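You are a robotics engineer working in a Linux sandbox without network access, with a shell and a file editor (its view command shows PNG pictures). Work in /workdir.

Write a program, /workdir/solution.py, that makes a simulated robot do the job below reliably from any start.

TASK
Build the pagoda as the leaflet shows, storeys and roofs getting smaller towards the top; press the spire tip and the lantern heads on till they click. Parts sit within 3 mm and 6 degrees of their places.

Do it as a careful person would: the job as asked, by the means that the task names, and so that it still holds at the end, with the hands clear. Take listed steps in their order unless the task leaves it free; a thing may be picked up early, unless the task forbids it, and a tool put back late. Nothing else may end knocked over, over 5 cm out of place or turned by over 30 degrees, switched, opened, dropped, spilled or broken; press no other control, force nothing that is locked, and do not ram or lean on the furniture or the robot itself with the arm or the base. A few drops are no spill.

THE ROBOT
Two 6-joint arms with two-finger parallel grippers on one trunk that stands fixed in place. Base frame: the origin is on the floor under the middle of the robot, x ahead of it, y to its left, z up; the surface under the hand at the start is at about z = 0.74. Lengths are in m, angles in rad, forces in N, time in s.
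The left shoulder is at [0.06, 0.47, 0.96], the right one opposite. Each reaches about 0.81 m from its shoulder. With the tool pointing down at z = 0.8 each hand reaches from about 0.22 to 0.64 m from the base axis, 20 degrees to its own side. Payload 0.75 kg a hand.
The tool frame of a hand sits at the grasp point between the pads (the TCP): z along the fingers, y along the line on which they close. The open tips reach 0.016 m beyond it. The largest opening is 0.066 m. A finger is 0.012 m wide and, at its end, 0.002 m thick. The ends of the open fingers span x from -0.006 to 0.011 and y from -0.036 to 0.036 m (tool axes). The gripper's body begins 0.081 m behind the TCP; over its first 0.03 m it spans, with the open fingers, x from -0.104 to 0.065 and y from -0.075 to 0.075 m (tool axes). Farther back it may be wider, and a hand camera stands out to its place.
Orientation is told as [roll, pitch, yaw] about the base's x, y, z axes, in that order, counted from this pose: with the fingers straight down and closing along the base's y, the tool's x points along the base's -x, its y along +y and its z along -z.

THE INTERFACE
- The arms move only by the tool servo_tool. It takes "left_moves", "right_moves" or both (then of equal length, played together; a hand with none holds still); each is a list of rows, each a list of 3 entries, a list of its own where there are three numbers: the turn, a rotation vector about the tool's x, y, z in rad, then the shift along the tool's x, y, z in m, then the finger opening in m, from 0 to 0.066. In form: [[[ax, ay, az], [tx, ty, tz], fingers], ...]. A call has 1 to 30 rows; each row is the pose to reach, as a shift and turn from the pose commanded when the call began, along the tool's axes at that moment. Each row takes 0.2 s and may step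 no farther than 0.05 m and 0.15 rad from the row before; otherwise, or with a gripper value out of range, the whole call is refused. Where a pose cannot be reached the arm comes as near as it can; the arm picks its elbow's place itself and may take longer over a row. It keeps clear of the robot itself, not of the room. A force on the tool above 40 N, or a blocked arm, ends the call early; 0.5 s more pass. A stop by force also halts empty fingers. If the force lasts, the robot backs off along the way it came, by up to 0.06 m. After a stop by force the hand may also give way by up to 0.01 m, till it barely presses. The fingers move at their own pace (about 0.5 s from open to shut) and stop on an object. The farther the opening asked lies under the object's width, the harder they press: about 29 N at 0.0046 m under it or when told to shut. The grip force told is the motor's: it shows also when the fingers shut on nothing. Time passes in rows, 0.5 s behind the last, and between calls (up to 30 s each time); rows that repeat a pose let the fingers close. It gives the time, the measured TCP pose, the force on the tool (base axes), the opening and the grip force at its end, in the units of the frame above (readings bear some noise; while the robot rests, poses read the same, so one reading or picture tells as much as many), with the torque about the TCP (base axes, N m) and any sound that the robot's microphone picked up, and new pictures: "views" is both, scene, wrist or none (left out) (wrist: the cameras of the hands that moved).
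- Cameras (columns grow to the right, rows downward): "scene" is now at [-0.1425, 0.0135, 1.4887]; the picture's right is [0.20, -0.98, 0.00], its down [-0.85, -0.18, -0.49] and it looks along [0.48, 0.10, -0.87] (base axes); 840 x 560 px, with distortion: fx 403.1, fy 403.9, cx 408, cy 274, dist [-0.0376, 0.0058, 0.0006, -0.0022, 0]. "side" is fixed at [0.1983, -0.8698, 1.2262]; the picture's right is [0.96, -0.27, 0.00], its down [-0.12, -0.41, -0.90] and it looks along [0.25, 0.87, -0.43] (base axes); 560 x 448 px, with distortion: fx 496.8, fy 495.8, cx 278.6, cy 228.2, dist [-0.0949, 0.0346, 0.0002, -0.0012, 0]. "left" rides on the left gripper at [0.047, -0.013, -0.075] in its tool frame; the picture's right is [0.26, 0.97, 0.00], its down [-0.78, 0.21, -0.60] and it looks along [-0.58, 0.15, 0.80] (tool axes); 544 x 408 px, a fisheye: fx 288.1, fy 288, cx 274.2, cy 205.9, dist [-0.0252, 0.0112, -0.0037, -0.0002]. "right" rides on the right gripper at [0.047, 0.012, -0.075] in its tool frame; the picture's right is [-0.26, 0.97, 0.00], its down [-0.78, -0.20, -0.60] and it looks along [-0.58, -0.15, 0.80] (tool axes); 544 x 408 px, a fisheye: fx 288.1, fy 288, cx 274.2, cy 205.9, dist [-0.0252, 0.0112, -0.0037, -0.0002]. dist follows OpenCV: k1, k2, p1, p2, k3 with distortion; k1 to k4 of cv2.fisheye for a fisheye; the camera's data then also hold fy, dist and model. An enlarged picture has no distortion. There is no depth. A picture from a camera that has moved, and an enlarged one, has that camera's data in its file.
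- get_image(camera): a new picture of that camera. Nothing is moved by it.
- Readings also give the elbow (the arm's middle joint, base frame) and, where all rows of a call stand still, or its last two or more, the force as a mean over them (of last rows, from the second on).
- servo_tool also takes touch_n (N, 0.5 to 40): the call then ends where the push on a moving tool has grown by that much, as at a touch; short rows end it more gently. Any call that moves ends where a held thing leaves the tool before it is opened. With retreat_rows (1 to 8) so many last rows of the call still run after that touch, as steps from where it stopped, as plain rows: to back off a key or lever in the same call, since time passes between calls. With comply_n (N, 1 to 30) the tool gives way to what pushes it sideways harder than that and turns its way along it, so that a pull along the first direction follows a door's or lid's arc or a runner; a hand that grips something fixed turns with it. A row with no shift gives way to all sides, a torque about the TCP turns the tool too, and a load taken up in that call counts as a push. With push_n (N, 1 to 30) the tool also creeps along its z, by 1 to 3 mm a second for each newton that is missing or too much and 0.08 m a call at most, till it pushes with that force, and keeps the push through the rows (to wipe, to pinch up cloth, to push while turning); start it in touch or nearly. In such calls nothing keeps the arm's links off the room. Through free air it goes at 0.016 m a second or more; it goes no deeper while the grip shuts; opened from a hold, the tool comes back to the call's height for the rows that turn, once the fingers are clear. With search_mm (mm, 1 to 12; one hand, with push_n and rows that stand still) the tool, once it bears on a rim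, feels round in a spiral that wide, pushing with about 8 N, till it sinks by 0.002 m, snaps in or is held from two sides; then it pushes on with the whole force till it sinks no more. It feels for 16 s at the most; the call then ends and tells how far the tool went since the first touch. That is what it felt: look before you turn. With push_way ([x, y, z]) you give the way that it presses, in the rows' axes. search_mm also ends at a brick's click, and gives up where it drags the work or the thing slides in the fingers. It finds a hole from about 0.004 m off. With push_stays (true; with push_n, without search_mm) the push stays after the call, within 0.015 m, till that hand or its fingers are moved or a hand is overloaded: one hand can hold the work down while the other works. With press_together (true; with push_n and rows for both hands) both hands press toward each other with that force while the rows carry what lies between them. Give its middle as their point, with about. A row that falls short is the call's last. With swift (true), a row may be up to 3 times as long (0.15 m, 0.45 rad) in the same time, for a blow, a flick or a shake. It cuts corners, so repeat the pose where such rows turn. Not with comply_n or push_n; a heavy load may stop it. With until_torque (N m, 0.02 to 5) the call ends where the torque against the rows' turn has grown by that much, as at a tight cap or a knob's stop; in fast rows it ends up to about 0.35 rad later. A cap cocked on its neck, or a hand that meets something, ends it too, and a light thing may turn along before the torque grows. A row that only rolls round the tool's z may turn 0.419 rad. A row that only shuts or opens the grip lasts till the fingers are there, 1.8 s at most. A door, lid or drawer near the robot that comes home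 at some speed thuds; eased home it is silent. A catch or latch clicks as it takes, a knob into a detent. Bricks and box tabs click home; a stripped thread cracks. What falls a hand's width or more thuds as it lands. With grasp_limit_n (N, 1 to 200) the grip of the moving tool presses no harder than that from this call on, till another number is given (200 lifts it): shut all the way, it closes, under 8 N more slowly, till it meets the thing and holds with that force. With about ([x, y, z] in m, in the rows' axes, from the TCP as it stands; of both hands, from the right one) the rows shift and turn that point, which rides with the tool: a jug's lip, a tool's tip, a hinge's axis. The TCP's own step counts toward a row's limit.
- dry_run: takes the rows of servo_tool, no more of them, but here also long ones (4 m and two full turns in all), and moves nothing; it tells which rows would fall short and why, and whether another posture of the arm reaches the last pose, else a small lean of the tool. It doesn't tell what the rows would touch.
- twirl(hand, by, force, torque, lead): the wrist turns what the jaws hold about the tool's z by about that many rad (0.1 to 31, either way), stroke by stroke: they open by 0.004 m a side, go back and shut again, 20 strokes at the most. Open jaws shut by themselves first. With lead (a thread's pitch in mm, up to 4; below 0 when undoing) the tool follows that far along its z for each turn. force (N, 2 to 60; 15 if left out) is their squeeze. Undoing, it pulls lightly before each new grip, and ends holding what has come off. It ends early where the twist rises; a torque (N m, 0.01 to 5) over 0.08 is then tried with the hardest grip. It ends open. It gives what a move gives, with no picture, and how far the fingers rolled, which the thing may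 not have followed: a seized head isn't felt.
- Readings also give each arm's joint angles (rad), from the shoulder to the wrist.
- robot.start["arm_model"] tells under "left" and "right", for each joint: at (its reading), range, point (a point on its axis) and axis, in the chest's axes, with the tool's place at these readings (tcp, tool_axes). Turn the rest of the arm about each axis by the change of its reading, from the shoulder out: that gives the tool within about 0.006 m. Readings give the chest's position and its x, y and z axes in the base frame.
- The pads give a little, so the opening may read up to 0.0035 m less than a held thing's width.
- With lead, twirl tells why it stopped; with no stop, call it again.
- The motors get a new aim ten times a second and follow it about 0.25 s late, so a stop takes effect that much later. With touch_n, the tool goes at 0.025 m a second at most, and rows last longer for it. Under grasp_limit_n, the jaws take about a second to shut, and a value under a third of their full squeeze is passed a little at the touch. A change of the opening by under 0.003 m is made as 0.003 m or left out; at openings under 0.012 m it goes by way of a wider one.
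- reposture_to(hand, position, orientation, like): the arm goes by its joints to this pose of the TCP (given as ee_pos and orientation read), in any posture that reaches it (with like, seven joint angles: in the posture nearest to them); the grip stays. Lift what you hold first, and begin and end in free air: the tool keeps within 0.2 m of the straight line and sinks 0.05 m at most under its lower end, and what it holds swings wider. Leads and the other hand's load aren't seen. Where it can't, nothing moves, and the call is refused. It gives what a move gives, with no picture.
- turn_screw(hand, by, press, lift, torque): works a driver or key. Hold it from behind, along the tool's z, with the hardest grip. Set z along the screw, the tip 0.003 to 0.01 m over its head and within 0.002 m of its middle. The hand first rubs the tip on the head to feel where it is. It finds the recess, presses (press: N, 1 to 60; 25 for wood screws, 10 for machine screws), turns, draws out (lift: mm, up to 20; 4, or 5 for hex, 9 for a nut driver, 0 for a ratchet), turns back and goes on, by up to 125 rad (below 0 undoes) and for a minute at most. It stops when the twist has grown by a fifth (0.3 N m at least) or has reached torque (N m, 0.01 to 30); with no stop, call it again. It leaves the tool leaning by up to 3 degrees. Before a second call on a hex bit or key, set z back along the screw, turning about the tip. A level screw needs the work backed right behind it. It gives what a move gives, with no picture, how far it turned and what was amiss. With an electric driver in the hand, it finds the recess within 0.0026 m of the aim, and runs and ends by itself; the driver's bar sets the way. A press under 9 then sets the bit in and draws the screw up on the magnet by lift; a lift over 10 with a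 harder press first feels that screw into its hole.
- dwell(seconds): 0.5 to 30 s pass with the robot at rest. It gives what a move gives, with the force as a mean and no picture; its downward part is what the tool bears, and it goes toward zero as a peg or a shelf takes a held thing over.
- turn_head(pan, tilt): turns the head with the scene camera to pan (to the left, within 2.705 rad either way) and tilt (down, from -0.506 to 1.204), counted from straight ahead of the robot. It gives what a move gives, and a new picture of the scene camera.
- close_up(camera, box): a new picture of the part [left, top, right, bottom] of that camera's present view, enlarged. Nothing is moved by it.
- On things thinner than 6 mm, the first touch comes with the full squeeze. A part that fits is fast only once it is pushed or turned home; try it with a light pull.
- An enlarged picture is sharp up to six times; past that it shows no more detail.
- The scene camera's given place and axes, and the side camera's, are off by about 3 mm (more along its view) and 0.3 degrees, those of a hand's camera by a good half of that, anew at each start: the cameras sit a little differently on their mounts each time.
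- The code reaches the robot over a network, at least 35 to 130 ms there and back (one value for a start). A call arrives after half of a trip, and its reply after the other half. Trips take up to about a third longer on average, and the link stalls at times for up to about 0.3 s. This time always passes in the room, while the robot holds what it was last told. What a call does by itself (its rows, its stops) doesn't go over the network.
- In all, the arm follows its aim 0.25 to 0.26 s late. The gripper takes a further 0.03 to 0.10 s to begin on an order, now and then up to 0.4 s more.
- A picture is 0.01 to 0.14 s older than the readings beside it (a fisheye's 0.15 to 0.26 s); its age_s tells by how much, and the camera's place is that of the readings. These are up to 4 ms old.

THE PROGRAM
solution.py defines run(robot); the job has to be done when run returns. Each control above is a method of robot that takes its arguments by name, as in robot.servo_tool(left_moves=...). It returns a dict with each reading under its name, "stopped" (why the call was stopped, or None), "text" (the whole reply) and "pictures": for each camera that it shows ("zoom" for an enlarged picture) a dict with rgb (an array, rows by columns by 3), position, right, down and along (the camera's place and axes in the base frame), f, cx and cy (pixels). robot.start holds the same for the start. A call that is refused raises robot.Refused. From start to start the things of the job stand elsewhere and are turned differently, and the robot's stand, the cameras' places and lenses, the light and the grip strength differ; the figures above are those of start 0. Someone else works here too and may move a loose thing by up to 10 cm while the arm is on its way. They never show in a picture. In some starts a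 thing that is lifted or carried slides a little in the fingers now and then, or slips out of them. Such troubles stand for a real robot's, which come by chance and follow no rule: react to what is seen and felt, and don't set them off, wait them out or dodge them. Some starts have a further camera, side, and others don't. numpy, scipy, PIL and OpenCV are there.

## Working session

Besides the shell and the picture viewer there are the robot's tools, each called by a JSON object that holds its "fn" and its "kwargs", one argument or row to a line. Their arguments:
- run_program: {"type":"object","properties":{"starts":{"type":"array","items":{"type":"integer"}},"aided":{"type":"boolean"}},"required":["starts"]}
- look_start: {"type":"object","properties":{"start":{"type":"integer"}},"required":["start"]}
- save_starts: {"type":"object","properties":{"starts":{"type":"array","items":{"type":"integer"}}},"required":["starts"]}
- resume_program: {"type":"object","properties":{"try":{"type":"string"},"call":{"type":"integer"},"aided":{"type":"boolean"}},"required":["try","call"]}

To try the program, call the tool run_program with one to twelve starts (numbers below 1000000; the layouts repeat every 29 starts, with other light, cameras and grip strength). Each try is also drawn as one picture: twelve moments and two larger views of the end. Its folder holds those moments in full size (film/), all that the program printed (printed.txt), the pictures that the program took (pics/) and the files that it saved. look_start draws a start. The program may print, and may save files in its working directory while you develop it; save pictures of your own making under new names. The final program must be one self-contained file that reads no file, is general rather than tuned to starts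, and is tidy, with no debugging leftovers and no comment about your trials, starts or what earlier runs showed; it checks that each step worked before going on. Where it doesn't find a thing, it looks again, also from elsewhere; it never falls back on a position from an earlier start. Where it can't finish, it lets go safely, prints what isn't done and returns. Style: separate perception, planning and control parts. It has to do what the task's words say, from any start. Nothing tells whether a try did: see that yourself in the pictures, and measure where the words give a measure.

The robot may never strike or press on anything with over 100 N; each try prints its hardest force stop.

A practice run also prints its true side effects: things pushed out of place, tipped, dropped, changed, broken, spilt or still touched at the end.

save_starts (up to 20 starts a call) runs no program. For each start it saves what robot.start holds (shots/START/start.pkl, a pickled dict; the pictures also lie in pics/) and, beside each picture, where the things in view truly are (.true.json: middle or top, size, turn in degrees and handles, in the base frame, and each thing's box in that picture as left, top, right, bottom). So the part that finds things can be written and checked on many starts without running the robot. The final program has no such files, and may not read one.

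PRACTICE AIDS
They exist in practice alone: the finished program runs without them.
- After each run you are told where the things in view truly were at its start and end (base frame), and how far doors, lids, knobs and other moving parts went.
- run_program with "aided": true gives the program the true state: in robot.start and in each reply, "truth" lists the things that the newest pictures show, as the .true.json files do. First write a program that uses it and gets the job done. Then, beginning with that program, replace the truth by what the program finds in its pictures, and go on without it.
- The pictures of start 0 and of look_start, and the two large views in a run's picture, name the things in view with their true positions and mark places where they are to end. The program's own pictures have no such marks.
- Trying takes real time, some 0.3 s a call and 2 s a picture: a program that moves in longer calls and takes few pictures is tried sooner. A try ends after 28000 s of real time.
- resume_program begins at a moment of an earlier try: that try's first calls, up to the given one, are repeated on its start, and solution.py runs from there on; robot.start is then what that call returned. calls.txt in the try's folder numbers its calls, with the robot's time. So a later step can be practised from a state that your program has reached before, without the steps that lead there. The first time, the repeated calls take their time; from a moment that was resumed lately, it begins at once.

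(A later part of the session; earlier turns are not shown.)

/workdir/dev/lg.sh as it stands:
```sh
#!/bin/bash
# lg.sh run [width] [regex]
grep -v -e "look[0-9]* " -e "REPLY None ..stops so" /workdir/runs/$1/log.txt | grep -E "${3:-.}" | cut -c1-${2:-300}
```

View /workdir/pics/x.png

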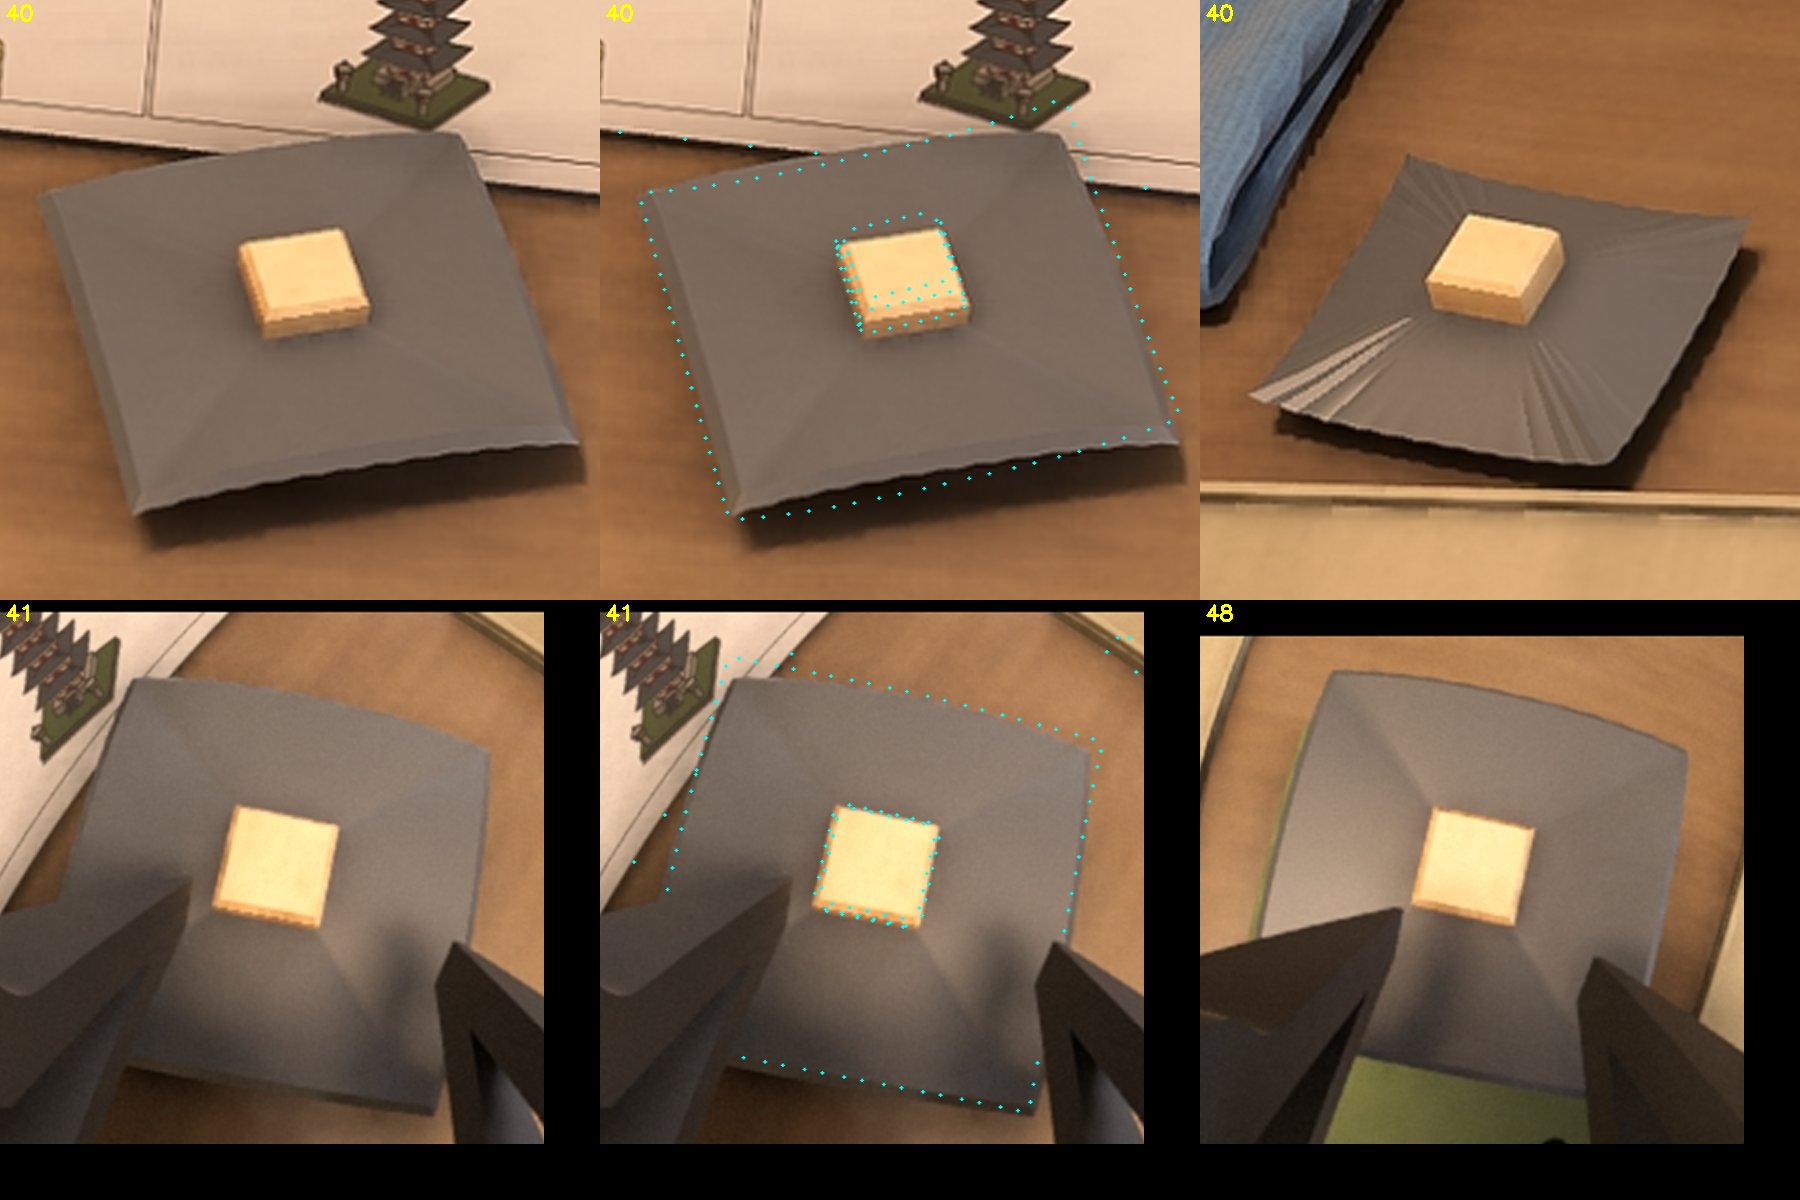

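```bash
cd /workdir; cat src/s4_planning.py
```

```text
# ======================================================================================================
# Planning
# ======================================================================================================

HOVER = 0.035
TIGHT, FAR = 0.0006, 0.03  # the least gap to work at, and the widest that matters
HOP_COST, MOST_CHECKS = 3.0, 300
EDGE, EDGE_LEAN = np.array([-2.9, 0, 9.5]) * MM, 70.5 * DEG  # on the fingers' long edges, which are level at this lean
TOWER_FOOT = np.array([0, 25, 30])
# Where there is no room for a proper grip, a part is taken as if it were turned by a skew and lay higher by a rise.
MAKESHIFTS = sorted(itertools.product(np.array([0, 10, -10, 20, -20, 30, -30, 45, -45, 60, -60]) * DEG, (0, 3 * MM)),
                    key=lambda entry: abs(entry[0]) + 150 * entry[1])
SPARE = np.array([0.2, 0.05, 0.2, 0.2, 0.2, 0.2])
PARKED = {side: inverse(side, shift(0.1, 0.78 * sign, 1.1) @ spin(2, 1.45 * sign) @ TOOL_DOWN)
          for side, sign in zip(SIDES, (1, -1))}
FOREARM_BALLS = np.array([[0, 0, z, 0.045] for z in np.linspace(0, FOREARM, 6)])
ROBOT_BODY = Shape().solid(*[rectangle(500, 1300, z, x=-66) for z in (0, 842)])
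for shoulder in SHOULDER.values():
    ROBOT_BODY.solid(*[rectangle(205, 205, z, y=shoulder[1] / MM, x=shoulder[0] / MM) for z in (835, 1000)])


@dataclass
class Step:
    """A step of the leaflet. The part engages `depth` above its seat on the support, and ends over `below`.

    Above that it comes in from the base's front, by `slant` for each unit of height.
    """
    part: str
    support: str
    seat: np.ndarray
    depth: float
    clicks: bool
    below: str
    slant: float


def leaflet_steps():
    def step(part, support, x, y, z, depth, clicks=False, below=None, slant=0.0):
        return Step(part, support, np.array([x, y, z]) * MM, depth * MM, clicks, below or support, slant)

    steps = [step("stairs", "base", 0, -30.5, 6, 8, slant=0.6)]
    steps += [step(f"post {n}", "base", x, -68, 6, 8) for n, x in ((1, -62), (2, 62))]
    steps += [step(f"head {n}", f"post {n}", 0, 0, 30, 9, True) for n in (1, 2)]
    for n in range(1, 6):
        steps.append(step(f"storey {n}", f"roof {n - 1}", 0, 0, 22, 10) if n > 1 else
                     step("storey 1", "base", *TOWER_FOOT, 10))
        steps.append(step(f"roof {n}", f"storey {n}", 0, 0, 16, 8))
    steps.append(step("spire", "roof 5", 0, 0, 22, 16))
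    for n in (1, 2, 3):
        steps.append(step(f"ring {n}", "spire", 0, 0, 4 + 12 * n, 58 - 12 * n, below=steps[-1].part))
    return steps + [step("tip", "spire", 0, 0, 52, 10, True, "ring 3")]


def raised(pose, height):
    return shift(z=height) @ pose


def backed(tools, distances):
    moved = tools.copy()
    moved[..., 3] -= tools[..., 2] * distances[:, None]
    return moved


def standoff(kind, grips):
    """How far the tool has to draw back from a grip to be clear of the part."""
    return np.maximum(HOVER, 0.03 - apply(invert(grips), kind.shape.corners)[..., 2].min(-1))


def levelled(kind, pose):
    """A round part that lies, turned about its own axis so that its y axis is level."""
    if kind.folds < ROUND or abs(pose[2, 2]) > 0.9:
        return pose
    return pose @ spin(2, np.arctan2(pose[2, 1], pose[2, 0]))


def seat_pose(world, step):
    """Where a part is to end: upright on its support, and as square to the base as the play allows."""
    support, base = world.pose(step.support), world.pose("base")
    seat = shift(*support[:3, 3] - base[:3, 3]) @ base @ shift(*step.seat)
    if kind_of(step.part).folds < 4 or kind_of(step.part).folds == ROUND:
        return seat
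    yaw = np.arctan2(*(base[:3, :2].T @ support[:3, 0])[::-1])
    return seat @ spin(2, yaw - np.clip((yaw + np.pi / 4) % (np.pi / 2) - np.pi / 4, -0.6 * DEG, 0.6 * DEG))


def mouth(world, step):
    """The point where a part first engages with its support."""
    return spot(world.pose(step.support), step.seat + step.depth * UP)


def lean_offset(world, step):
    """How far aside of its seat a part engages, as its support leans."""
    return (mouth(world, step) - seat_pose(world, step)[:3, 3])[:2]


def plumb_offset(world, step):
    """How far aside of its seat a storey or roof is aimed, so that the play of the joints doesn't add up."""
    way = 1.5 * (spot(world.pose("base"), TOWER_FOOT * MM) - seat_pose(world, step)[:3, 3])[:2]
    return way * min(1.0, 1.2 * MM / (norm(way) + 1e-9)) * (kind_of(step.part).folds == 4)


def posture_cost(side, tools):
    """How awkward tool poses are for an arm; infinite where it can't take them."""
    q = inverse(side, tools)
    bend, lean = q[..., 2] - CRANK, np.arccos(np.clip(-tools[..., 2, 2], -1, 1))
    sight = np.arccos(np.clip(0.47 * tools[..., 2, 0] - 0.88 * tools[..., 2, 2], -1, 1))
    cost = ((lean / 0.7) ** 2 + (tools[..., 2, 1] / 0.15) ** 2 + (sight / 1.2) ** 4 + (0.5 / (bend + 1e-6)) ** 3
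            + (q[..., 1] / 1.1) ** 12 + (q[..., 3] / 1.5) ** 2 + (0.35 / (q[..., 4] + 1e-6)) ** 2
            + (q[..., 5] / 2.7) ** 10)
    possible = (bend > 0.3) & (q[..., 4] > 0.25) & ((q > JOINT_LOW + SPARE) & (q < JOINT_HIGH - SPARE)).all(-1)
    return np.where(possible, cost, np.inf)


def gaps(world, side, q, probes, skip=(), extra=()):
    """For each posture, how far the arm keeps from the table and from each thing, the latter counted up to FAR."""
    frames = links(side, q)
    centres = np.concatenate([apply(frames[-1], probes[:, :3]), apply(frames[2], FOREARM_BALLS[:, :3])], 1)
    radii = np.broadcast_to(np.r_[probes[:, 3], FOREARM_BALLS[:, 3]], centres.shape[:2])
    found = [(centres[..., 2] - TABLE - radii).min(1)]
    things = [(kind_of(name).shape, world.pose(name)) for name in world.things if name not in skip]
    low, high = (centres - radii[..., None]).min(0), (centres + radii[..., None]).max(0)
    for shape, pose in [*things, *extra, (ROBOT_BODY, np.eye(4))]:
        corners = apply(pose, shape.corners)
        close = np.maximum(corners.min(0) - high, low - corners.max(0)).max(-1) < FAR
        points, radius = centres[:, close], radii[:, close]
        gap = np.maximum(corners.min(0) - points, points - corners.max(0)).max(-1) - radius
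        near = gap < FAR
        gap[near] = np.maximum(gap[near], shape.distance(apply(invert(pose), points[near])) - radius[near])
        found.append(gap.min(1, initial=FAR))
    return np.array(found).T


def cramp_cost(gap):
    """The cost of working at these gaps; infinite where the hand would touch something."""
    return np.where(gap > TIGHT, (2 * MM / np.maximum(gap, TIGHT)) ** 2, np.inf).sum(-1)


def carried_probes(world, side, opening):
    """Balls in the tool's axes that cover the hand and what it holds."""
    probes, name = hand_probes(opening), world.held(side)
    if name is None:
        return probes
    shape = kind_of(name).shape
    points = shape.outline(np.array([1.0, 0, 0]))[0]
    points = apply(world.belief.local[name], points[::1 + len(points) // 60])
    return np.vstack([probes, np.c_[points, np.full(len(points), MM)]])


def way_out(world, side):
    """Tool poses that lift a part just taken, and on the way draw it out from under what overhangs it."""
    tool, probes = world.pose(f"{side} hand"), carried_probes(world, side, world.opening[side])

    def cost(corners):
        tools = np.array([shift(*place) @ tool for place in np.vstack(np.linspace(corners[:-1], corners[1:], 13))])
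        gap = gaps(world, side, inverse(side, tools), probes, [world.held(side)])
        return np.nan_to_num((np.minimum(gap[0], 3 * MM) - gap).max(), nan=1) + 0.03 * norm(corners[-1][:2])

    ways = [[0 * UP, HOVER * UP]]
    if cost(ways[0]) > 2 * MM:
        for rise, far, turn in itertools.product((4, 12, 20), (10, 20, 35, 50), spin(2, np.arange(12) * np.pi / 6)):
            aside = far * MM * turn[:3, 0]
            ways.append([0 * UP, rise * MM * UP, rise * MM * UP + aside, HOVER * UP + aside])
    return [shift(*corner) @ tool for corner in min(ways, key=cost)[1:]]


def densify(side, postures, stride, turn):
    """Adds postures in between, so that the tool's steps stay under a stride and a turn."""
    dense = [postures[0]]
    for a, b in zip(postures, postures[1:]):
        tools = forward(side, np.linspace(a, b, 9))
        steps = invert(tools[:-1]) @ tools[1:]
        angle = np.arccos(np.clip((np.trace(steps, axis1=1, axis2=2) - 2) / 2, -1, 1))
        count = np.ceil(8 * max(norm(steps[:, :3, 3], axis=1).max() / stride, angle.max() / turn, 1e-3))
        dense += list(np.linspace(a, b, int(count) + 1)[1:])
    return np.array(dense)


def transit(world, side, goal, opening):
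    """Joint angles along a short way to the goal that keeps clear of everything; None if there is no such way."""
    start, chance = world.joints(side), np.random.default_rng(0)
    probes, skip = carried_probes(world, side, max(opening, world.opening[side])), [world.held(side)]

    def lifted(q, height):
        tool, via = forward(side, q), q.copy()
        via[:3] = inverse(side, raised(tool, max(0.0, height - tool[2, 3])))[:3]
        via[2] = max(via[2], CRANK + 0.3)
        via[4] = np.clip(q[4] + q[1] + q[2] - via[1] - via[2], 0.3, 2.0)
        return via

    options = [[start, goal]]
    for height in np.arange(0.82, 1.2, 0.04):
        first, last = lifted(start, height), lifted(goal, height)
        options += [[start, first, goal], [start, last, goal], [start, first, last, goal]]
        for _ in range(12):
            middle = (first + last) / 2 + chance.normal(size=6) * [0.25, 0.3, 0.35, 0, 0.3, 0]
            options.append([start, first, np.clip(middle, [-2, -1.2, 0.5, -3, 0.3, -3], JOINT_HIGH - 0.2), last, goal])
    lengths = [norm(np.diff(option, axis=0) * [5, 5, 3, 1, 1, 0.3], axis=1).sum() + 0.1 * len(option)
               for option in options]
    best = -np.inf, None
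    for index in np.argsort(lengths):
        path = densify(side, options[index], 0.012, 0.1)
        gap = gaps(world, side, path, probes, skip)
        gone = np.r_[0, np.cumsum(norm(np.diff(forward(side, path)[:, :3, 3], axis=0), axis=1))][:, None]
        wanted = np.minimum(gap[0] + 0.25 * gone, gap[-1] + 0.25 * (gone[-1] - gone)) - 2 * MM
        spare = (gap - np.minimum(wanted, np.r_[0.07, np.full(gap.shape[1] - 1, 0.025)])).min()
        if spare > best[0] and (gap > np.minimum(np.minimum(gap[0], gap[-1]) - 2 * MM, 2 * MM)).all():
            best = spare, np.array(options[index])
        if spare >= 0:
            break
    return best[1]


def free_places(world, name, vacated):
    """Footings on the table and the trays with room for the part, where both arms come nearest."""
    cell, origin = 0.002, world.table[0]
    free = np.zeros(((world.table[1] - origin) / cell).astype(int)[::-1], np.uint8)
    free[8:-8, 8:-8] = 1
    for other in world.things - {vacated} - {world.held(side) for side in SIDES}:
        for piece in kind_of(other).shape.pieces[other.endswith("tray"):]:
            cells = (apply(world.pose(other), piece)[:, :2] - origin) / cell
            cv2.fillConvexPoly(free, cv2.convexHull(cells.round().astype(np.int32)), 0)
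    room = cv2.distanceTransform(free, cv2.DIST_L2, 5) * cell - 0.9 * kind_of(name).shape.radius
    rows, columns = np.nonzero(room > 0.008)
    places = origin + cell * np.c_[columns, rows]
    merit = 2 * np.minimum(room[rows, columns], 0.03) - np.max([norm(places - at[:2], axis=1)
                                                                for at in SHOULDER.values()], 0)
    found = np.array(peaks(places, merit, 0.035, 40)).reshape(-1, 2)
    return np.array([shift(*place, z) for place, z in zip(found, world.floor(found))])


@dataclass
class Hold:
    """A hand at a part: the part's pose, the tool's pose in the part's axes, and the opening to come and go with."""
    side: str
    pose: np.ndarray
    grip: np.ndarray
    opening: float

    def resembles(self, side, tools):
        off = tools - self.pose @ self.grip
        return (side == self.side) & (norm(off[:, :3, 3], axis=1) < 0.015) & (norm(off[:, :3, :3], axis=(1, 2)) < 0.5)


class Route:
    """The easiest way to bring a part to its seat: in one go, or putting it down on the way to change the grip.

    The states are the seat, the part's present pose and poses on the floor. Their costs for each hand and grip
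    are first judged by the arm's posture alone; those on the best way are then checked for room, until all are.
    A route aside ends anywhere on the floor.
    A wary route takes a part with the fingers wide, and doesn't trust a grip that it finds.
    """

    def __init__(self, world, step, aside=False, wary=False, skew=0.0, rise=0.0):
        name = self.name = step.part
        self.world, self.step, self.kind = world, step, kind_of(name)
        self.aside, self.skew, self.makeshift = aside, skew, bool(skew or rise)
        holder = next((side for side in SIDES if world.held(side) == name), None)
        self.grips, self.extras = self.kind.grips, (24, 17, 11, 6) if skew or wary else (11, 6)
        if holder:
            self.grips = np.vstack([self.grips, [invert(world.belief.local[name])]])
        self.local = self.kind.turns @ self.grips[:, None]
        centre = spot(world.pose(name), self.kind.shape.centre)
        here = shift(*centre + rise * UP) @ spin(2, skew) @ shift(*-centre) @ levelled(self.kind, world.pose(name))
        self.poses = np.array([here if aside else seat_pose(world, step), here])
        self.lifts, self.care = {0: step.depth + 0.02}, {0: 2.5 if step.clicks else 1.0}
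        self.costs = np.vstack([self.posture_costs(pose[None], self.lifts.get(k, HOVER)).min(-1) * self.care.get(k, 1)
                                for k, pose in enumerate(self.poses)])
        self.holds, self.takeable, self.fall = {}, np.ones(self.costs.shape, bool), 0.006 * self.kind.slender
        if holder:
            self.costs[0, :, -1] += 100 * wary
            self.costs[1] = np.inf
            self.costs[1, SIDES.index(holder), -1], self.holds[1] = 0, None
        self.cost, self.legs = self.solve()
        rests = sorted(self.kind.rests, key=lambda each: -each[2, 2])
        for rest, hops in list(zip(rests, (2, 4, 30, 30)))[self.kind.slender:]:
            if self.cost > hops * HOP_COST and self.can_take():
                self.add_stations(rest)
                self.cost, self.legs = self.solve()

    def can_take(self):
        return np.isfinite(self.costs[1]).any()

    def posture_costs(self, poses, lift):
        """Costs by pose, hand, grip and turn, for poses that differ only along the floor."""
        attitude = poses[0] @ self.local
        usable = (attitude[..., 2, 2] < 0.1) & (abs(attitude[..., 2, 1]) < 0.45)
        tools = poses[:, None] @ self.local[usable]
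        clear = backed(tools, standoff(self.kind, self.local[usable]))
        costs = np.full((len(poses), 2) + usable.shape, np.inf, np.float32)
        for hand, side in enumerate(SIDES):
            costs[:, hand, usable] = np.max([posture_cost(side, each)
                                             for each in (tools, clear, raised(tools, lift))], 0)
        return costs

    def add_stations(self, rest):
        """Adds poses on the floor. A slender part may be let go just above it, from a grip that couldn't take it."""
        footings = free_places(self.world, self.name, None if self.aside else self.name)
        if len(footings):
            poses = (footings[:, None] @ self.kind.headings(rest) @ rest).reshape(-1, 4, 4)
            probes = hand_probes(self.kind.width)
            fall = np.maximum(0, TIGHT - (apply(rest @ self.local, probes[:, :3])[..., 2] - probes[:, 3]).min(2).max(1))
            costs = self.posture_costs(poses, HOVER).min(-1) + 1.5 * (rest[2, 2] < 0.99) + (fall / 0.002) ** 2
            self.poses = np.vstack([self.poses, poses])
            self.costs = np.vstack([self.costs, np.where(fall <= self.fall, costs, np.inf)])
            self.takeable = np.vstack([self.takeable, np.broadcast_to(fall == 0, costs.shape)])

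    def room_cost(self, state, side, grips, opening):
        """How cramped a hand is as it comes to a state, grips and lifts; more where a like hold has failed."""
        world, tools = self.world, self.poses[state] @ grips
        itself = self.kind.shape, world.pose(self.name) if state == 1 else self.poses[state]

        def cramp(poses, width=opening, extra=(itself,)):
            return cramp_cost(gaps(world, side, inverse(side, poses), hand_probes(width), [self.name], extra))

        lifted = cramp(raised(tools, self.lifts.get(state, HOVER) / 2))
        cost = np.max([cramp(backed(tools, standoff(self.kind, grips))), cramp(raised(tools, self.fall * (state > 1))),
                       np.minimum(lifted, 12) if state == 1 else lifted], 0)
        if state == 0 and self.kind.knob:
            cost += cramp(tools, self.kind.width, ())
        for width in np.arange(self.kind.width + MM, opening, 7 * MM) if state == 1 else ():
            cost[np.isinf(cramp(tools, width, ()))] = np.inf
        return cost + sum(2 * hold.resembles(side, tools) for hold in world.failed_holds)

    def check(self, state):
        """Adds the cost of cramped room to a state, and keeps the best turn and opening for each grip."""
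        pose, lift = self.poses[state], self.lifts.get(state, HOVER)
        postures = self.posture_costs(pose[None], lift)[0] * self.care.get(state, 1)
        openings = [min(self.kind.width + extra * MM, 0.066) for extra in self.extras]
        costs = np.stack([postures] * len(openings), -1)
        for (hand, side), (k, opening) in itertools.product(enumerate(SIDES), enumerate(openings)):
            usable = postures[hand] < 12 * self.care.get(state, 1)
            costs[hand, ~usable, k] = np.inf
            if usable.any():
                costs[hand, usable, k] += self.room_cost(state, side, self.local[usable], opening)
        costs = costs.reshape(2, len(self.grips), -1)
        self.costs[state] += costs.min(-1) - np.nan_to_num(postures.min(-1), posinf=0)
        self.holds[state] = [[Hold(side, pose, self.local[grip, best // len(openings)], openings[best % len(openings)])
                              for grip, best in enumerate(costs[hand].argmin(-1))] for hand, side in enumerate(SIDES)]

    def solve(self):
        """The total cost, and the legs as (state from, state to, hand, grip)."""
        while True:
            puts = self.costs.reshape(len(self.costs), -1)
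            takes = np.where(self.takeable, self.costs, np.inf).reshape(puts.shape)
            ends = np.arange(len(puts)) > 1 if self.aside else np.arange(len(puts)) == 0
            ahead = [np.where(ends, 0, np.inf)]
            for _ in range(1 if self.aside else 3):
                ahead.append(np.where(ends, 0, (takes + (puts + ahead[-1][:, None]).min(0)).min(1) + HOP_COST))
                total, ahead[-1][1] = ahead[-1][1], np.inf
            if np.isinf(total):
                return total, []
            legs, state = [], 1
            for rest in ahead[-2::-1]:
                if not ends[state]:
                    target, grip = np.unravel_index((takes[state] + puts + rest[:, None]).argmin(), puts.shape)
                    legs.append((state, target, *divmod(grip, len(self.grips))))
                    state = target
            unchecked = {state for leg in legs for state in leg[:2]} - set(self.holds)
            if not unchecked:
                return total, legs
            for state in unchecked:
                self.check(state)
            if len(self.holds) > MOST_CHECKS:
                self.costs[~np.isin(range(len(puts)), list(self.holds))] = np.inf

    def first_leg(self):
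        """How to take the part (None if it is held), how to put it down, and whether that is on its seat."""
        source, target, hand, grip = self.legs[0]
        return self.holds[source] and self.holds[source][hand][grip], self.holds[target][hand][grip], target == 0


def plan(world, steps, step, wary):
    """The route for a step's part or, if another part is in its way, the route aside for that one; else None."""
    name, shape, seat = step.part, kind_of(step.part).shape, seat_pose(world, step)

    def distance(other, pose):
        return shape.distance(apply(invert(pose) @ world.pose(other.part), kind_of(other.part).shape.points)).min()

    def nearness(other):
        return min(distance(other, seat), distance(other, world.pose(name)))

    def first_route(wanted, **options):
        for skew, rise in MAKESHIFTS if world.loose(wanted.part) else MAKESHIFTS[:1]:
            route = Route(world, wanted, skew=skew, rise=rise, **options)
            if route.can_take():
                return route if route.legs else None
        return None

    loose = sorted((other for other in steps if other is not step and world.loose(other.part)), key=nearness)
    near = [other for other in loose if nearness(other) < 0.12]
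    for count in range(len(near) + 1):
        if all(distance(other, seat) > 2 * MM for other in near[count:]):
            with world.without(other.part for other in near[:count]):
                route = first_route(step, wary=wary)
            if route and count:
                return first_route(near[count - 1] if world.loose(name) else step, aside=True)
            if route:
                return route
    return None


def righted_pose(world, step):
    """The pose of a part that leans on its pin, once it is turned upright there."""
    pose = world.pose(step.part)
    axis = np.cross(pose[:3, 2], UP)
    turn = twist(np.r_[0, 0, 0, axis * np.arccos(min(pose[2, 2], 1)) / (norm(axis) + 1e-9)])
    return shift(*mouth(world, step) - PIN_INSIDE * UP) @ turn @ shift(*-pose[:3, 3]) @ pose


def righting_hold(world, step):
    """How to take a part that leans on its pin, the fingers closing along its lean; None if no hand can."""
    kind, pose, found = kind_of(step.part), world.pose(step.part), [(np.inf, None)]
    turns = spin(2, np.arctan2(pose[2, 1], pose[2, 0]) + np.array([[90], [-90]]) * DEG)
    local, opening = (turns @ kind.grips).reshape(-1, 4, 4), kind.width + 0.011
    for side in SIDES:
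        costs = sum(posture_cost(side, tools)
                    + cramp_cost(gaps(world, side, inverse(side, tools), hand_probes(opening), [step.part]))
                    for tools in (pose @ local @ shift(z=-HOVER), pose @ local, righted_pose(world, step) @ local))
        found += [(cost, Hold(side, pose, grip, opening)) for cost, grip in zip(costs, local)]
    return min(found, key=lambda entry: entry[0])[1]


def pressing_pose(world, step):
    """The upright pose that has its knob where the part has it."""
    knob = kind_of(step.part).knob * MM * UP
    return shift(*spot(world.pose(step.part), knob) - knob)


def pressing_holds(world, step):
    """Ways to set the fingers' edges on both sides of a part's knob, the best first.

    The part may slide away under edges that aren't level, and is set straight only along the line on which they close.
    Where there is room for a hand on its side, the fingers' long edges press; elsewhere their tips.
    """
    kind, pose, opening, found = kind_of(step.part), pressing_pose(world, step), 0.02, []
    aside = (pose - seat_pose(world, step))[:3, 3] * [1, 1, 0]
    edges = kind.turns @ spin(1, EDGE_LEAN) @ TOOL_DOWN @ shift(*-EDGE)
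    tips = (spin(1, np.arange(-35, 16, 5)[:, None] * DEG) @ TOOL_DOWN @ kind.turns).reshape(-1, 4, 4)
    local = shift(z=(kind.knob + 1) * MM) @ np.vstack([edges, tips @ shift(*-FINGERTIPS)])
    handicap = np.r_[np.zeros(len(edges)), 8 + (tips[:, 2, 0] / 0.25) ** 2]
    for side in SIDES:
        turned = spin(2, np.arctan2(*(pose[:2, 3] - SHOULDER[side][:2])[::-1])) @ local
        tools = pose @ turned
        costs = (handicap + np.maximum(posture_cost(side, tools), posture_cost(side, raised(tools, 0.02)))
                 + (norm(np.cross(tools[:, :3, 1], aside), axis=1) / (2 * MM)) ** 2
                 + cramp_cost(gaps(world, side, inverse(side, tools), hand_probes(opening), [step.part])))
        found += [(cost, Hold(side, pose, grip, opening)) for cost, grip in zip(costs, turned) if np.isfinite(cost)]
    return [hold for _, hold in sorted(found, key=lambda entry: entry[0])]


def lookouts(world, around):
    """Hands and tool poses for looking over the table from above, the nearest to a place first."""
    found = []
    for place in itertools.product(*[np.arange(low + 0.07, high, 0.17) for low, high in world.table.T]):
        options = []
        for side in SIDES:
            heading = shift(*place, TABLE) @ spin(2, np.arctan2(*(place - SHOULDER[side][:2])[::-1]))
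            tools = (heading @ spin(2, np.array([[0], [np.pi / 2], [-np.pi / 2]])) @ spin(1, np.arange(-4, 3) * 0.2)
                     @ shift(z=0.14) @ TOOL_DOWN).reshape(-1, 4, 4)
            clear = gaps(world, side, inverse(side, tools), hand_probes(0.066)).min(1) > 0.02
            options += [(cost, side, tool) for cost, tool in zip(posture_cost(side, tools[clear]), tools[clear])]
        cost, side, tool = min(options, key=lambda entry: entry[0], default=(np.inf, None, None))
        if np.isfinite(cost):
            found.append((norm(place - around[:2]), side, tool))
    return [entry[1:] for entry in sorted(found, key=lambda entry: entry[0])]


def viewpoint(world, view, tool, step):
    """A tool pose near this one from which the load hides little of what it is to go on, least of all a pin's end."""
    side = view.camera
    tools = np.array([tool] + [shift(far * np.cos(angle), far * np.sin(angle), rise) @ tool
                               for far in (0.025, 0.05, 0.08, 0.11) for rise in (0, 0.03)
                               for angle in np.arange(8) * np.pi / 4])
    gap = gaps(world, side, inverse(side, tools), carried_probes(world, side, world.opening[side]),
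               [world.held(side)]).min(1)
    tools = tools[(np.isfinite(posture_cost(side, tools)) & (gap > 0.012)) | (np.arange(len(tools)) == 0)]
    merits = []
    for candidate in tools:
        with world.imagining(side, candidate):
            below, support = world.outline(view, step.below), world.outline(view, step.support)
        end = (norm(support.points - step.seat - step.depth * UP, axis=1) < 4 * MM).sum()
        merits.append(min(len(below) / below.total, 0.7) + 0.015 * end - 3 * norm((candidate - tool)[:3, 3]))
    return tools[np.argmax(merits)]
```

```bash
cd /workdir; dev/lg.sh 042_start211 170 'PRINT|INJECT|PICK|MOUNT|SEARCH|ENTER|RECONS|SURVEY|seat' | head -50
```

```text
[  13   109] SURVEY missing [] 30s
[  13   110] PICK storey 1 right [605. -74. 763.] lean30 o66 q[ 0.57  1.13  0.76  0.29  0.78 -0.58] 
[  50   200]   ENTER tip scene [390 -46 755] tilt 90 0.76
[  50   200] SURVEY missing [] 4s
[  50   200] PICK storey 1 left [343. -11. 767.] lean15 o66 q[-0.97  0.85  1.25 -0.26  0.88 -2.12] 
[  68   241] INJECT drop storey 1 [388 284 805] off 20
[  68   241] PRINT Trouble: injected drop.
[  79   272]   ENTER storey 1 scene [395 358 766] tilt 22 0.94
[  79   272] SURVEY missing [] 17s
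[  79   272] PICK storey 1 left [396. 366. 775.] lean22 o66 q[-0.09  0.4   2.18 -0.7   0.62 -0.71] 
[  89   298] PRINT Trouble: the left hand has met something.
[  99   314] SURVEY missing [] 1s
[  99   314] PICK storey 1 left [392. 357. 777.] lean11 o66 q[-0.27  0.33  2.23 -0.25  0.43  1.85] 
[ 108   335] PRINT Trouble: the left hand has met something.
[ 118   352] SURVEY missing [] 2s
[ 118   352] PICK storey 1 left [391. 353. 774.] lean26 o66 q[-0.59  0.42  2.17  0.78  0.67  0.62] 
[ 130   380] MOUNT storey 1 left [403. 261. 788.] lean45 o66 q[-0.78  0.84  1.39  0.47  1.56  0.53] 
[ 145   409]   seat storey 1 [-0.4 -0.4 0.4] tilt 0.2 truth err None
[ 145   409] PICK roof 1 left [517. 471. 787.] lean0 o35 q[ 0.    0.61  1.63 -0.01  0.91 -0.08] 
[ 157   429] MOUNT roof 1 left [403. 270. 828.] lean0 o35 q[-0.53  0.37  1.88 -0.01  0.89 -0.62] 
[ 174   461]   seat roof 1 [0.3 -0.3 0.5] tilt 0.4 truth err None
[ 176   470] PICK storey 2 right [ 388. -154.  762.] lean0 o62 q[ 0.77  0.66  1.63 -0.    0.85 -1.5 ] 
[ 204   528] PICK storey 2 left [337. -15. 768.] lean0 o62 q[-1.05  0.97  0.99  0.    1.18  1.56] 
[ 222   571] INJECT drop storey 2 [399 269 850] off 2
[ 222   571] PRINT Trouble: injected drop.
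[ 233   605]   ENTER storey 2 scene [390 167 766] tilt 90 0.95
[ 233   605] SURVEY missing [] 18s
[ 233   605] PICK storey 2 left [391. 159. 772.] lean30 o66 q[-0.87  0.93  1.16  0.26  1.52  0.47] 
[ 245   641] MOUNT storey 2 left [400. 278. 830.] lean60 o62 q[-0.06  0.48  2.21 -1.46  1.04  2.61] 
[ 281   707]   seat storey 2 [-0.3 -0.2 0.1] tilt 0.2 truth err None
[ 281   707] PICK roof 2 left [378. 456. 786.] lean0 o35 q[-0.04  0.29  2.23 -0.01  0.62 -0.13] 
[ 297   734] INJECT drop roof 2 [413 256 852] off 20
[ 297   734] PRINT Trouble: injected drop.
[ 308   758]   ENTER roof 2 scene [488 289 757] tilt 4 0.61
[ 308   807] SURVEY missing ['roof 1', 'storey 1', 'storey 2'] 48s
[ 308   807] SEARCH storey 1
[ 334  1322] PRINT Trouble: the storey 1 can't be found.
[ 344  1409] SURVEY missing ['roof 1', 'storey 1', 'storey 2'] 42s
[ 344  1409] SEARCH storey 1
[ 370  1994] PRINT Trouble: the storey 1 can't be found.
[ 380  2061] SURVEY missing ['roof 1', 'storey 1', 'storey 2'] 38s
[ 388  2119] SURVEY missing ['roof 1', 'storey 1', 'storey 2'] 39s
[ 388  2119] PRINT Not done: storey 1, roof 1, storey 2, roof 2, storey 3, roof 3, storey 4, roof 4, storey 5, roof 5, spire, ring 1, ring 2, ring 3, tip.
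[ 388  2119] PRINT calls 388 looks 74 real 2119s cpu 784s
```

```bash
cd /workdir; cat src/s2_perception.py; sed -n 268,283p src/s3_world.py
```

```text
# ======================================================================================================
# Perception
# ======================================================================================================

TABLE = 0.74
# Hues as (log red/green, log green/blue) against the base's stone platform, with their tolerances.
HUES = {"stone": (0, -0.01, 0.07, 0.06), "grass": (-0.11, 0.29, 0.07, 0.09), "tray": (0.04, 0.10, 0.06, 0.05),
        "slate": (-0.04, -0.10, 0.08, 0.09), "red": (1.0, 0.55, 0.28, 0.35), "gold": (0.18, 0.8, 0.17, 0.3),
        "paper": (0, -0.05, 0.08, 0.08), "wood": (0.175, 0.172, 0.06, 0.06)}
OVERSHOOT = 0.1  # the share by which a clipped channel is taken to be brighter than it reads


def given_pose(picture):
    u, _, v = np.linalg.svd(np.stack([picture["right"], picture["down"], picture["along"]], 1))
    pose = shift(*picture["position"])
    pose[:3, :3] = u @ v
    return pose


def mosaic(tiles):
    """Joins enlarged pictures of one camera into one picture."""
    f = np.mean([tile["f"] for tile in tiles])
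    starts = np.array([[-tile["cx"], -tile["cy"]] for tile in tiles]) * [[f / tile["f"]] for tile in tiles]
    ends = starts + [np.array(tile["rgb"].shape[1::-1]) * f / tile["f"] for tile in tiles]
    origin, size = starts.min(0), tuple(int(n) for n in ends.max(0) - starts.min(0))
    total, weight = np.zeros(size[::-1] + (3,), np.float32), np.zeros(size[::-1], np.float32)
    for tile, start in zip(tiles, starts):
        warp = np.c_[np.eye(2) * f / tile["f"], start - origin]
        fade = np.outer(*[np.minimum(np.arange(n), np.arange(n)[::-1]) for n in tile["rgb"].shape[:2]])
        total += cv2.warpAffine((tile["rgb"] * fade[..., None]).astype(np.float32), warp, size)
        weight += cv2.warpAffine(fade.astype(np.float32), warp, size)
    total /= weight[..., None] + 1e-3
    return dict(tiles[0], rgb=cv2.convertScaleAbs(total), f=f, fy=f, cx=-origin[0], cy=-origin[1])


def lookup(image, pixels):
    pixels = pixels.astype(np.float32)
    return cv2.remap(image, pixels[..., 0], pixels[..., 1], cv2.INTER_LINEAR, borderMode=cv2.BORDER_REPLICATE)


class View:
    """A picture with its lens. All poses that meet a view are given in its camera's axes."""

    def __init__(self, camera, picture):
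        self.camera, self.rgb = camera, np.ascontiguousarray(picture["rgb"], np.uint8)
        self.focal = np.array([picture["f"], picture.get("fy", picture["f"])])
        self.middle = np.array([picture["cx"], picture["cy"]])
        self.dist, self.fisheye = picture.get("dist"), picture.get("model") == "fisheye"
        self.size = np.array(self.rgb.shape[1::-1])
        self.image = cv2.GaussianBlur(np.sqrt(self.rgb.astype(np.float32) + 10), (0, 0), 0.7)
        self.glare = (cv2.GaussianBlur(self.rgb.min(2), (0, 0), 2) > 240).astype(np.uint8)
        self._grain = {}

    def pixels(self, points):
        flat, depth, k = points[..., :2], np.maximum(points[..., 2:], 1e-4), self.dist
        if self.fisheye:
            off = norm(flat, axis=-1, keepdims=True) + 1e-12
            angle = np.arctan2(off, depth)
            flat = flat / off * angle * np.polyval([k[3], k[2], k[1], k[0], 1], angle ** 2)
        else:
            flat = flat / depth
            if k is not None:
                r2, skew = (flat ** 2).sum(-1, keepdims=True), np.array([k[3], k[2]])
                flat = flat * (np.polyval([k[4], k[1], k[0], 1], r2) + 2 * (flat @ skew)[..., None]) + r2 * skew
        return self.middle + self.focal * flat

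    def shows(self, points, border=5):
        pixels = self.pixels(points)
        return ((pixels > border) & (pixels < self.size - border)).all(-1) & (
            points[..., 2] > 0.55 * norm(points, axis=-1))

    def grain(self, blur):
        """Edge direction as a doubled angle, scaled by how distinct the edge is, and blurred."""
        level = int(np.clip(round(np.log2(blur + 1e-9)), 0, 4))
        if not self._grain:
            xx = yy = xy = 0
            for channel in range(3):
                gx, gy = (cv2.Sobel(self.image[..., channel], -1, dx, 1 - dx, scale=1 / 8) for dx in (1, 0))
                xx, yy, xy = xx + gx * gx, yy + gy * gy, xy + gx * gy
            self._grain[0] = np.dstack([xx - yy, 2 * xy]) / (xx + yy + 0.15 ** 2)[..., None]
        if level not in self._grain:
            self._grain[level] = cv2.GaussianBlur(self._grain[0], (0, 0), 0.7 * 2 ** level)
        return self._grain[level]

    def clipped(self):
        return (cv2.GaussianBlur(self.rgb, (0, 0), 1.0) > 250).astype(np.float32)

    def hues(self):
        light = np.log(cv2.GaussianBlur(self.rgb.astype(np.float32), (0, 0), 1.0) + 4)
        return -np.diff(light + OVERSHOOT * self.clipped(), axis=2)


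class Outline:
    """The visible edge samples of a shape at a pose: their pixels, normals, and motion per step of the pose."""

    def __init__(self, view, shape, pose, screens):
        eye = invert(pose)[:3, 3]
        points, tangents = shape.outline(eye, view.focal[0] * MM > 5 * norm(eye))
        keep = ~shape.hides(eye, points)
        self.total = keep.sum()
        seen = apply(pose, points)
        keep &= view.shows(seen) & (lookup(view.glare, view.pixels(seen)[None])[0] == 0)
        for other, other_pose, grow in screens:
            there = invert(other_pose) @ pose
            keep[keep] = ~other.hides(spot(there, eye), apply(there, points[keep]), grow)
        length = norm(np.cross(seen, tangents @ pose[:3, :3].T), axis=1) / norm(seen, axis=1)
        keep &= length > 0.15
        self.points, seen, self.weights = points[keep], seen[keep], np.minimum(length[keep], 0.7) ** 2
        self.pixels = view.pixels(seen)
        slide = np.stack([view.pixels(seen + pose[:3, k] * 1e-5) - self.pixels for k in range(3)], -1) / 1e-5
        self.motion = np.concatenate([slide, np.cross(self.points[:, None], slide)], -1)
        along = np.einsum("nij,nj->ni", slide, tangents[keep])
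        self.normals = along[:, ::-1] * [-1, 1] / norm(along, axis=1, keepdims=True)
        self.scale = view.focal[0] / norm(seen, axis=1)

    def __len__(self):
        return len(self.points)

    def support(self, view, pixels, blur):
        """How well edges of the picture run through these places of the samples; foreshortened ones count less."""
        x, y = self.normals.T * np.sqrt(self.weights / self.weights.mean())
        return (lookup(view.grain(blur), pixels) * np.c_[x * x - y * y, 2 * x * y].astype(np.float32)).sum(-1)

    def nearby_edges(self, view, reach):
        """Offsets along the normals and strengths of the four strongest edges near each sample."""
        steps = np.arange(-reach - 1.5, reach + 1.6, 0.5)
        across = self.pixels[:, None] + steps[:, None] * self.normals[:, None]
        sideways = self.normals[:, None, ::-1] * [-1, 1]
        profile = sum(lookup(view.image, across + k * sideways) for k in (-2, -1, 0, 1, 2)) / 5
        slope = norm(profile[:, 4:] - profile[:, :-4], axis=2) / 2
        before, here, after = slope[:, :-2], slope[:, 1:-1], slope[:, 2:]
        strength = np.where((here > before) & (here >= after), here, 0)
        offset = steps[3:-3] + 0.25 * (before - after) / np.minimum(before - 2 * here + after, -1e-6)
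        best = np.argsort(-strength, 1)[:, :4]
        return np.take_along_axis(offset, best, 1), np.take_along_axis(strength, best, 1)


@dataclass
class Match:
    pose: np.ndarray
    information: np.ndarray
    support: float
    visible: float
    count: int
    surprise: float
    crosswise: float

    @property
    def merit(self):
        """The support, less if much is hidden or if it all comes from edges that run one way."""
        return self.support * min(1.0, 0.4 + self.visible) * np.clip(self.crosswise / 0.05, 0, 1)

    @property
    def evidence(self):
        return (self.support - 0.35) * self.count


def in_depth(shape, pose, deviation):
    """Covariance of a shape that may be nearer or farther by so many millimetres."""
    ray = spot(pose, shape.centre) @ pose[:3, :3]
    slide = np.r_[ray / norm(ray) * deviation * MM, 0, 0, 0]
    return np.outer(slide, slide)


def guesses(view, shape, pose, cov, screens, keep, count=1500):
    """The most promising poses near a pose, each with its support and its accuracy in pixels."""
    outline = Outline(view, shape, pose, screens)
    if len(outline) < 10:
        return []
    draws = np.random.default_rng(0).standard_normal((count, 6)) * np.linspace(0, 1, count)[:, None] ** 0.15
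    steps = 1.3 * draws @ np.linalg.cholesky(cov + 1e-14 * np.eye(6)).T
    moved = (steps @ outline.motion.reshape(-1, 6).T).reshape(count, -1, 2)
    across = (moved * outline.normals).sum(-1)
    blur = max(1.0, 0.13 * across.std())
    scores = outline.support(view, outline.pixels + moved, blur).mean(1) - 0.002 * (draws ** 2).sum(1)
    found = []
    while len(found) < keep and scores.max() > -1:
        best = scores.argmax()
        found.append((scores[best], pose @ twist(steps[best]), blur))
        scores[((across - across[best]) ** 2).mean(1) < (2 * blur) ** 2] = -1
    return found


def refine(view, shape, pose, prior, cov, screens, blur):
    """Pulls the shape's edges onto those of the picture, from coarse to fine."""
    stiffness = np.linalg.inv(cov + 1e-14 * np.eye(6))
    for width in (2 * blur + 1, 1.2 * blur + 0.5, 0.6 * blur + 0.5, 0.2 * blur + 0.7, 0.7):
        outline = Outline(view, shape, pose, screens)
        if len(outline) < 10:
            return None
        width = np.maximum(width, 0.1 * MM * outline.scale)
        offset, strength = outline.nearby_edges(view, np.ceil(2.5 * width.max()))
        slope = np.einsum("ni,nij->nj", outline.normals, outline.motion)
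        error, step = untwist(invert(prior) @ pose), np.zeros(6)
        for _ in range(4):
            miss = offset - (slope @ step)[:, None]
            belief = strength ** 2 / (strength ** 2 + 0.06) * np.exp(-(miss / width[:, None]) ** 2 / 2)
            weight = belief / (belief.sum(1, keepdims=True) + 0.15) / (2 * width[:, None]) ** 2
            information = slope.T @ (slope * weight.sum(1, keepdims=True))
            step += np.linalg.solve(information + stiffness,
                                    slope.T @ (weight * miss).sum(1) - stiffness @ (error + step))
        pose = pose @ twist(step)
    support = outline.support(view, (outline.pixels + outline.motion @ step)[None], 1)
    crosswise = np.linalg.eigvalsh(support * outline.normals.T @ outline.normals)[0] / len(outline)
    return Match(pose, information, support.mean(), len(outline) / outline.total, len(outline),
                 (error + step) @ stiffness @ (error + step), crosswise)


def best_match(view, shape, prior, cov, screens, tries=4):
    matches = [refine(view, shape, pose, prior, cov, screens, blur)
               for _, pose, blur in guesses(view, shape, prior, cov, screens, tries)]
    return max(filter(None, matches), key=lambda match: match.support - 0.004 * match.surprise, default=None)


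def upside_down(view, width, pose):
    """Whether the door that a storey at this pose shows has its white lintel below."""
    face = max(pose @ spin(2, np.arange(4) * np.pi / 2), key=lambda each: each[:3, 1] @ each[:3, 3])
    door = np.array([[[x * width, -width / 2, z * MM] for x in (-0.05, 0, 0.05)] for z in range(3, 22)])
    light = lookup(view.rgb, view.pixels(apply(face, door)))[..., 1].mean(1)
    return light[-6:].max() < min(0.6 * light[:6].max(), 2.2 * np.median(light))


class Belief:
    """A Kalman filter over a tree of poses: arms, cameras and things, each given relative to its parent.

    The six states of an arm are the errors of its joint readings; all other nodes have a small step as state.
    """

    def __init__(self):
        self.parent, self.local, self.slot = {}, {}, {}
        self.readings, self.offsets = {}, {}
        self.cov = np.zeros((0, 0))

    def put(self, name, parent, local, cov):
        """Sets a node anew, independent of all others."""
        if name not in self.slot:
            self.slot[name] = slice(len(self.cov), len(self.cov) + 6)
            self.cov = np.pad(self.cov, (0, 6))
        self.parent[name], self.local[name], slot = parent, local, self.slot[name]
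        self.cov[slot], self.cov[:, slot] = 0, 0
        self.cov[slot, slot] = cov

    def saved(self):
        return dict(self.local), {side: offsets.copy() for side, offsets in self.offsets.items()}, self.cov.copy()

    def restore(self, saved):
        self.local, self.offsets, self.cov = saved

    def read_joints(self, side, q):
        self.readings[side] = q
        self.local[f"{side} arm"] = forward(side, q + self.offsets.setdefault(side, np.zeros(6)))

    def pose(self, name):
        return np.eye(4) if name is None else self.pose(self.parent[name]) @ self.local[name]

    def _jacobian(self, name):
        if name is None:
            return np.zeros((6, len(self.cov)))
        jacobian = adjoint(invert(self.local[name])) @ self._jacobian(self.parent[name])
        jacobian[:, self.slot[name]] = np.eye(6)
        if name.endswith(" arm"):
            side = name.split()[0]
            jacobian[:, self.slot[name]] = np.kron(np.eye(2), self.local[name][:3, :3].T) @ arm_jacobian(
                side, self.readings[side] + self.offsets[side])
        return jacobian

    def relative(self, origin, name):
        """The pose of one node in the axes of another, and how it depends on the states."""
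        pose = invert(self.pose(origin)) @ self.pose(name)
        return pose, self._jacobian(name) - adjoint(invert(pose)) @ self._jacobian(origin)

    def uncertainty(self, origin, name):
        jacobian = self.relative(origin, name)[1]
        return jacobian @ self.cov @ jacobian.T

    def loosen(self, name, cov):
        self.cov[self.slot[name], self.slot[name]] += cov

    def fade(self, name, share, cov):
        """Lets a node return towards the identity, and its covariance towards cov."""
        self.local[name] = twist(share * untwist(self.local[name]))
        self.cov[self.slot[name]] *= share
        self.cov[:, self.slot[name]] *= share
        self.loosen(name, (1 - share ** 2) * cov)

    def attach(self, name, parent):
        """Hands a node over to another parent without moving it."""
        self.local[name], jacobian = self.relative(parent, name)
        self.parent[name] = parent
        self.cov[self.slot[name]] = jacobian @ self.cov
        self.cov[:, self.slot[name]] = self.cov @ jacobian.T

    def absorb(self, jacobian, prior_cov, step, information):
        """Takes in a look at one relative pose, which moved it by step and added that information."""
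        gain = self.cov @ jacobian.T @ np.linalg.inv(prior_cov)
        learnt = prior_cov - np.linalg.inv(np.linalg.inv(prior_cov) + information)
        self.cov -= gain @ learnt @ gain.T
        self.cov = (self.cov + self.cov.T) / 2
        change = gain @ step
        for name, slot in self.slot.items():
            if name.endswith(" arm"):
                side = name.split()[0]
                self.offsets[side] += change[slot]
                self.read_joints(side, self.readings[side])
            else:
                self.local[name] = self.local[name] @ twist(change[slot])

    def constrain(self, origin, name, pose, cov):
        """Takes in that a node is at this pose relative to another, within cov."""
        now, jacobian = self.relative(origin, name)
        prior_cov = jacobian @ self.cov @ jacobian.T + 1e-12 * np.eye(6)
        step = prior_cov @ np.linalg.solve(prior_cov + cov, untwist(invert(now) @ pose))
        self.absorb(jacobian, prior_cov, step, np.linalg.inv(cov))


def peaks(places, scores, spacing, count):
    """The best places, no two of them nearer than a spacing."""
    found = []
    while len(scores) and len(found) < count:
        found.append(places[scores.argmax()])
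        apart = norm(places - found[-1], axis=1) > spacing
        places, scores = places[apart], scores[apart]
    return found


def likeness(hues, clipped, colours, leeway):
    """For each pixel, how much it looks like one of these materials. A clipped channel leaves the hues less sure."""
    slack = OVERSHOOT * (clipped[..., :2] + clipped[..., 1:])
    distances = [((np.maximum(abs(hues - nominal[:2]) - slack, 0) / nominal[2:]) ** 2).sum(-1)
                 for nominal in np.array([HUES[colour] for colour in colours], np.float32)]
    return np.exp(-np.min(distances, 0) / (2 * leeway ** 2))


    def enter(self, view, name, parent, pose, cov):
        """Takes in a thing that a picture shows at about this pose."""
        kind = kind_of(name)
        if name.startswith("storey") and upside_down(view, kind.width, invert(self.pose(view.camera)) @ pose):
            flip = shift(*2 * kind.shape.centre) @ UPSIDE_DOWN
            pose, cov = pose @ flip, adjoint(flip) @ cov @ adjoint(flip).T
        self.belief.put(name, parent, invert(self.pose(parent)) @ pose, cov)
        self.things.add(name)
        self.observe(view, name, 0.2)

    def floor_grid(self, view, step, height=0.0):
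        """A grid of places over the table, where the picture shows them, and whether it does."""
        places = np.stack(np.meshgrid(*[np.arange(a, b, step) for a, b in self.table.T]), -1)
        points = np.c_[places.reshape(-1, 2), self.floor(places.reshape(-1, 2)) + height]
        seen = apply(invert(self.pose(view.camera)), points).reshape(*places.shape[:2], 3)
        return places, view.pixels(seen), view.shows(seen)
```

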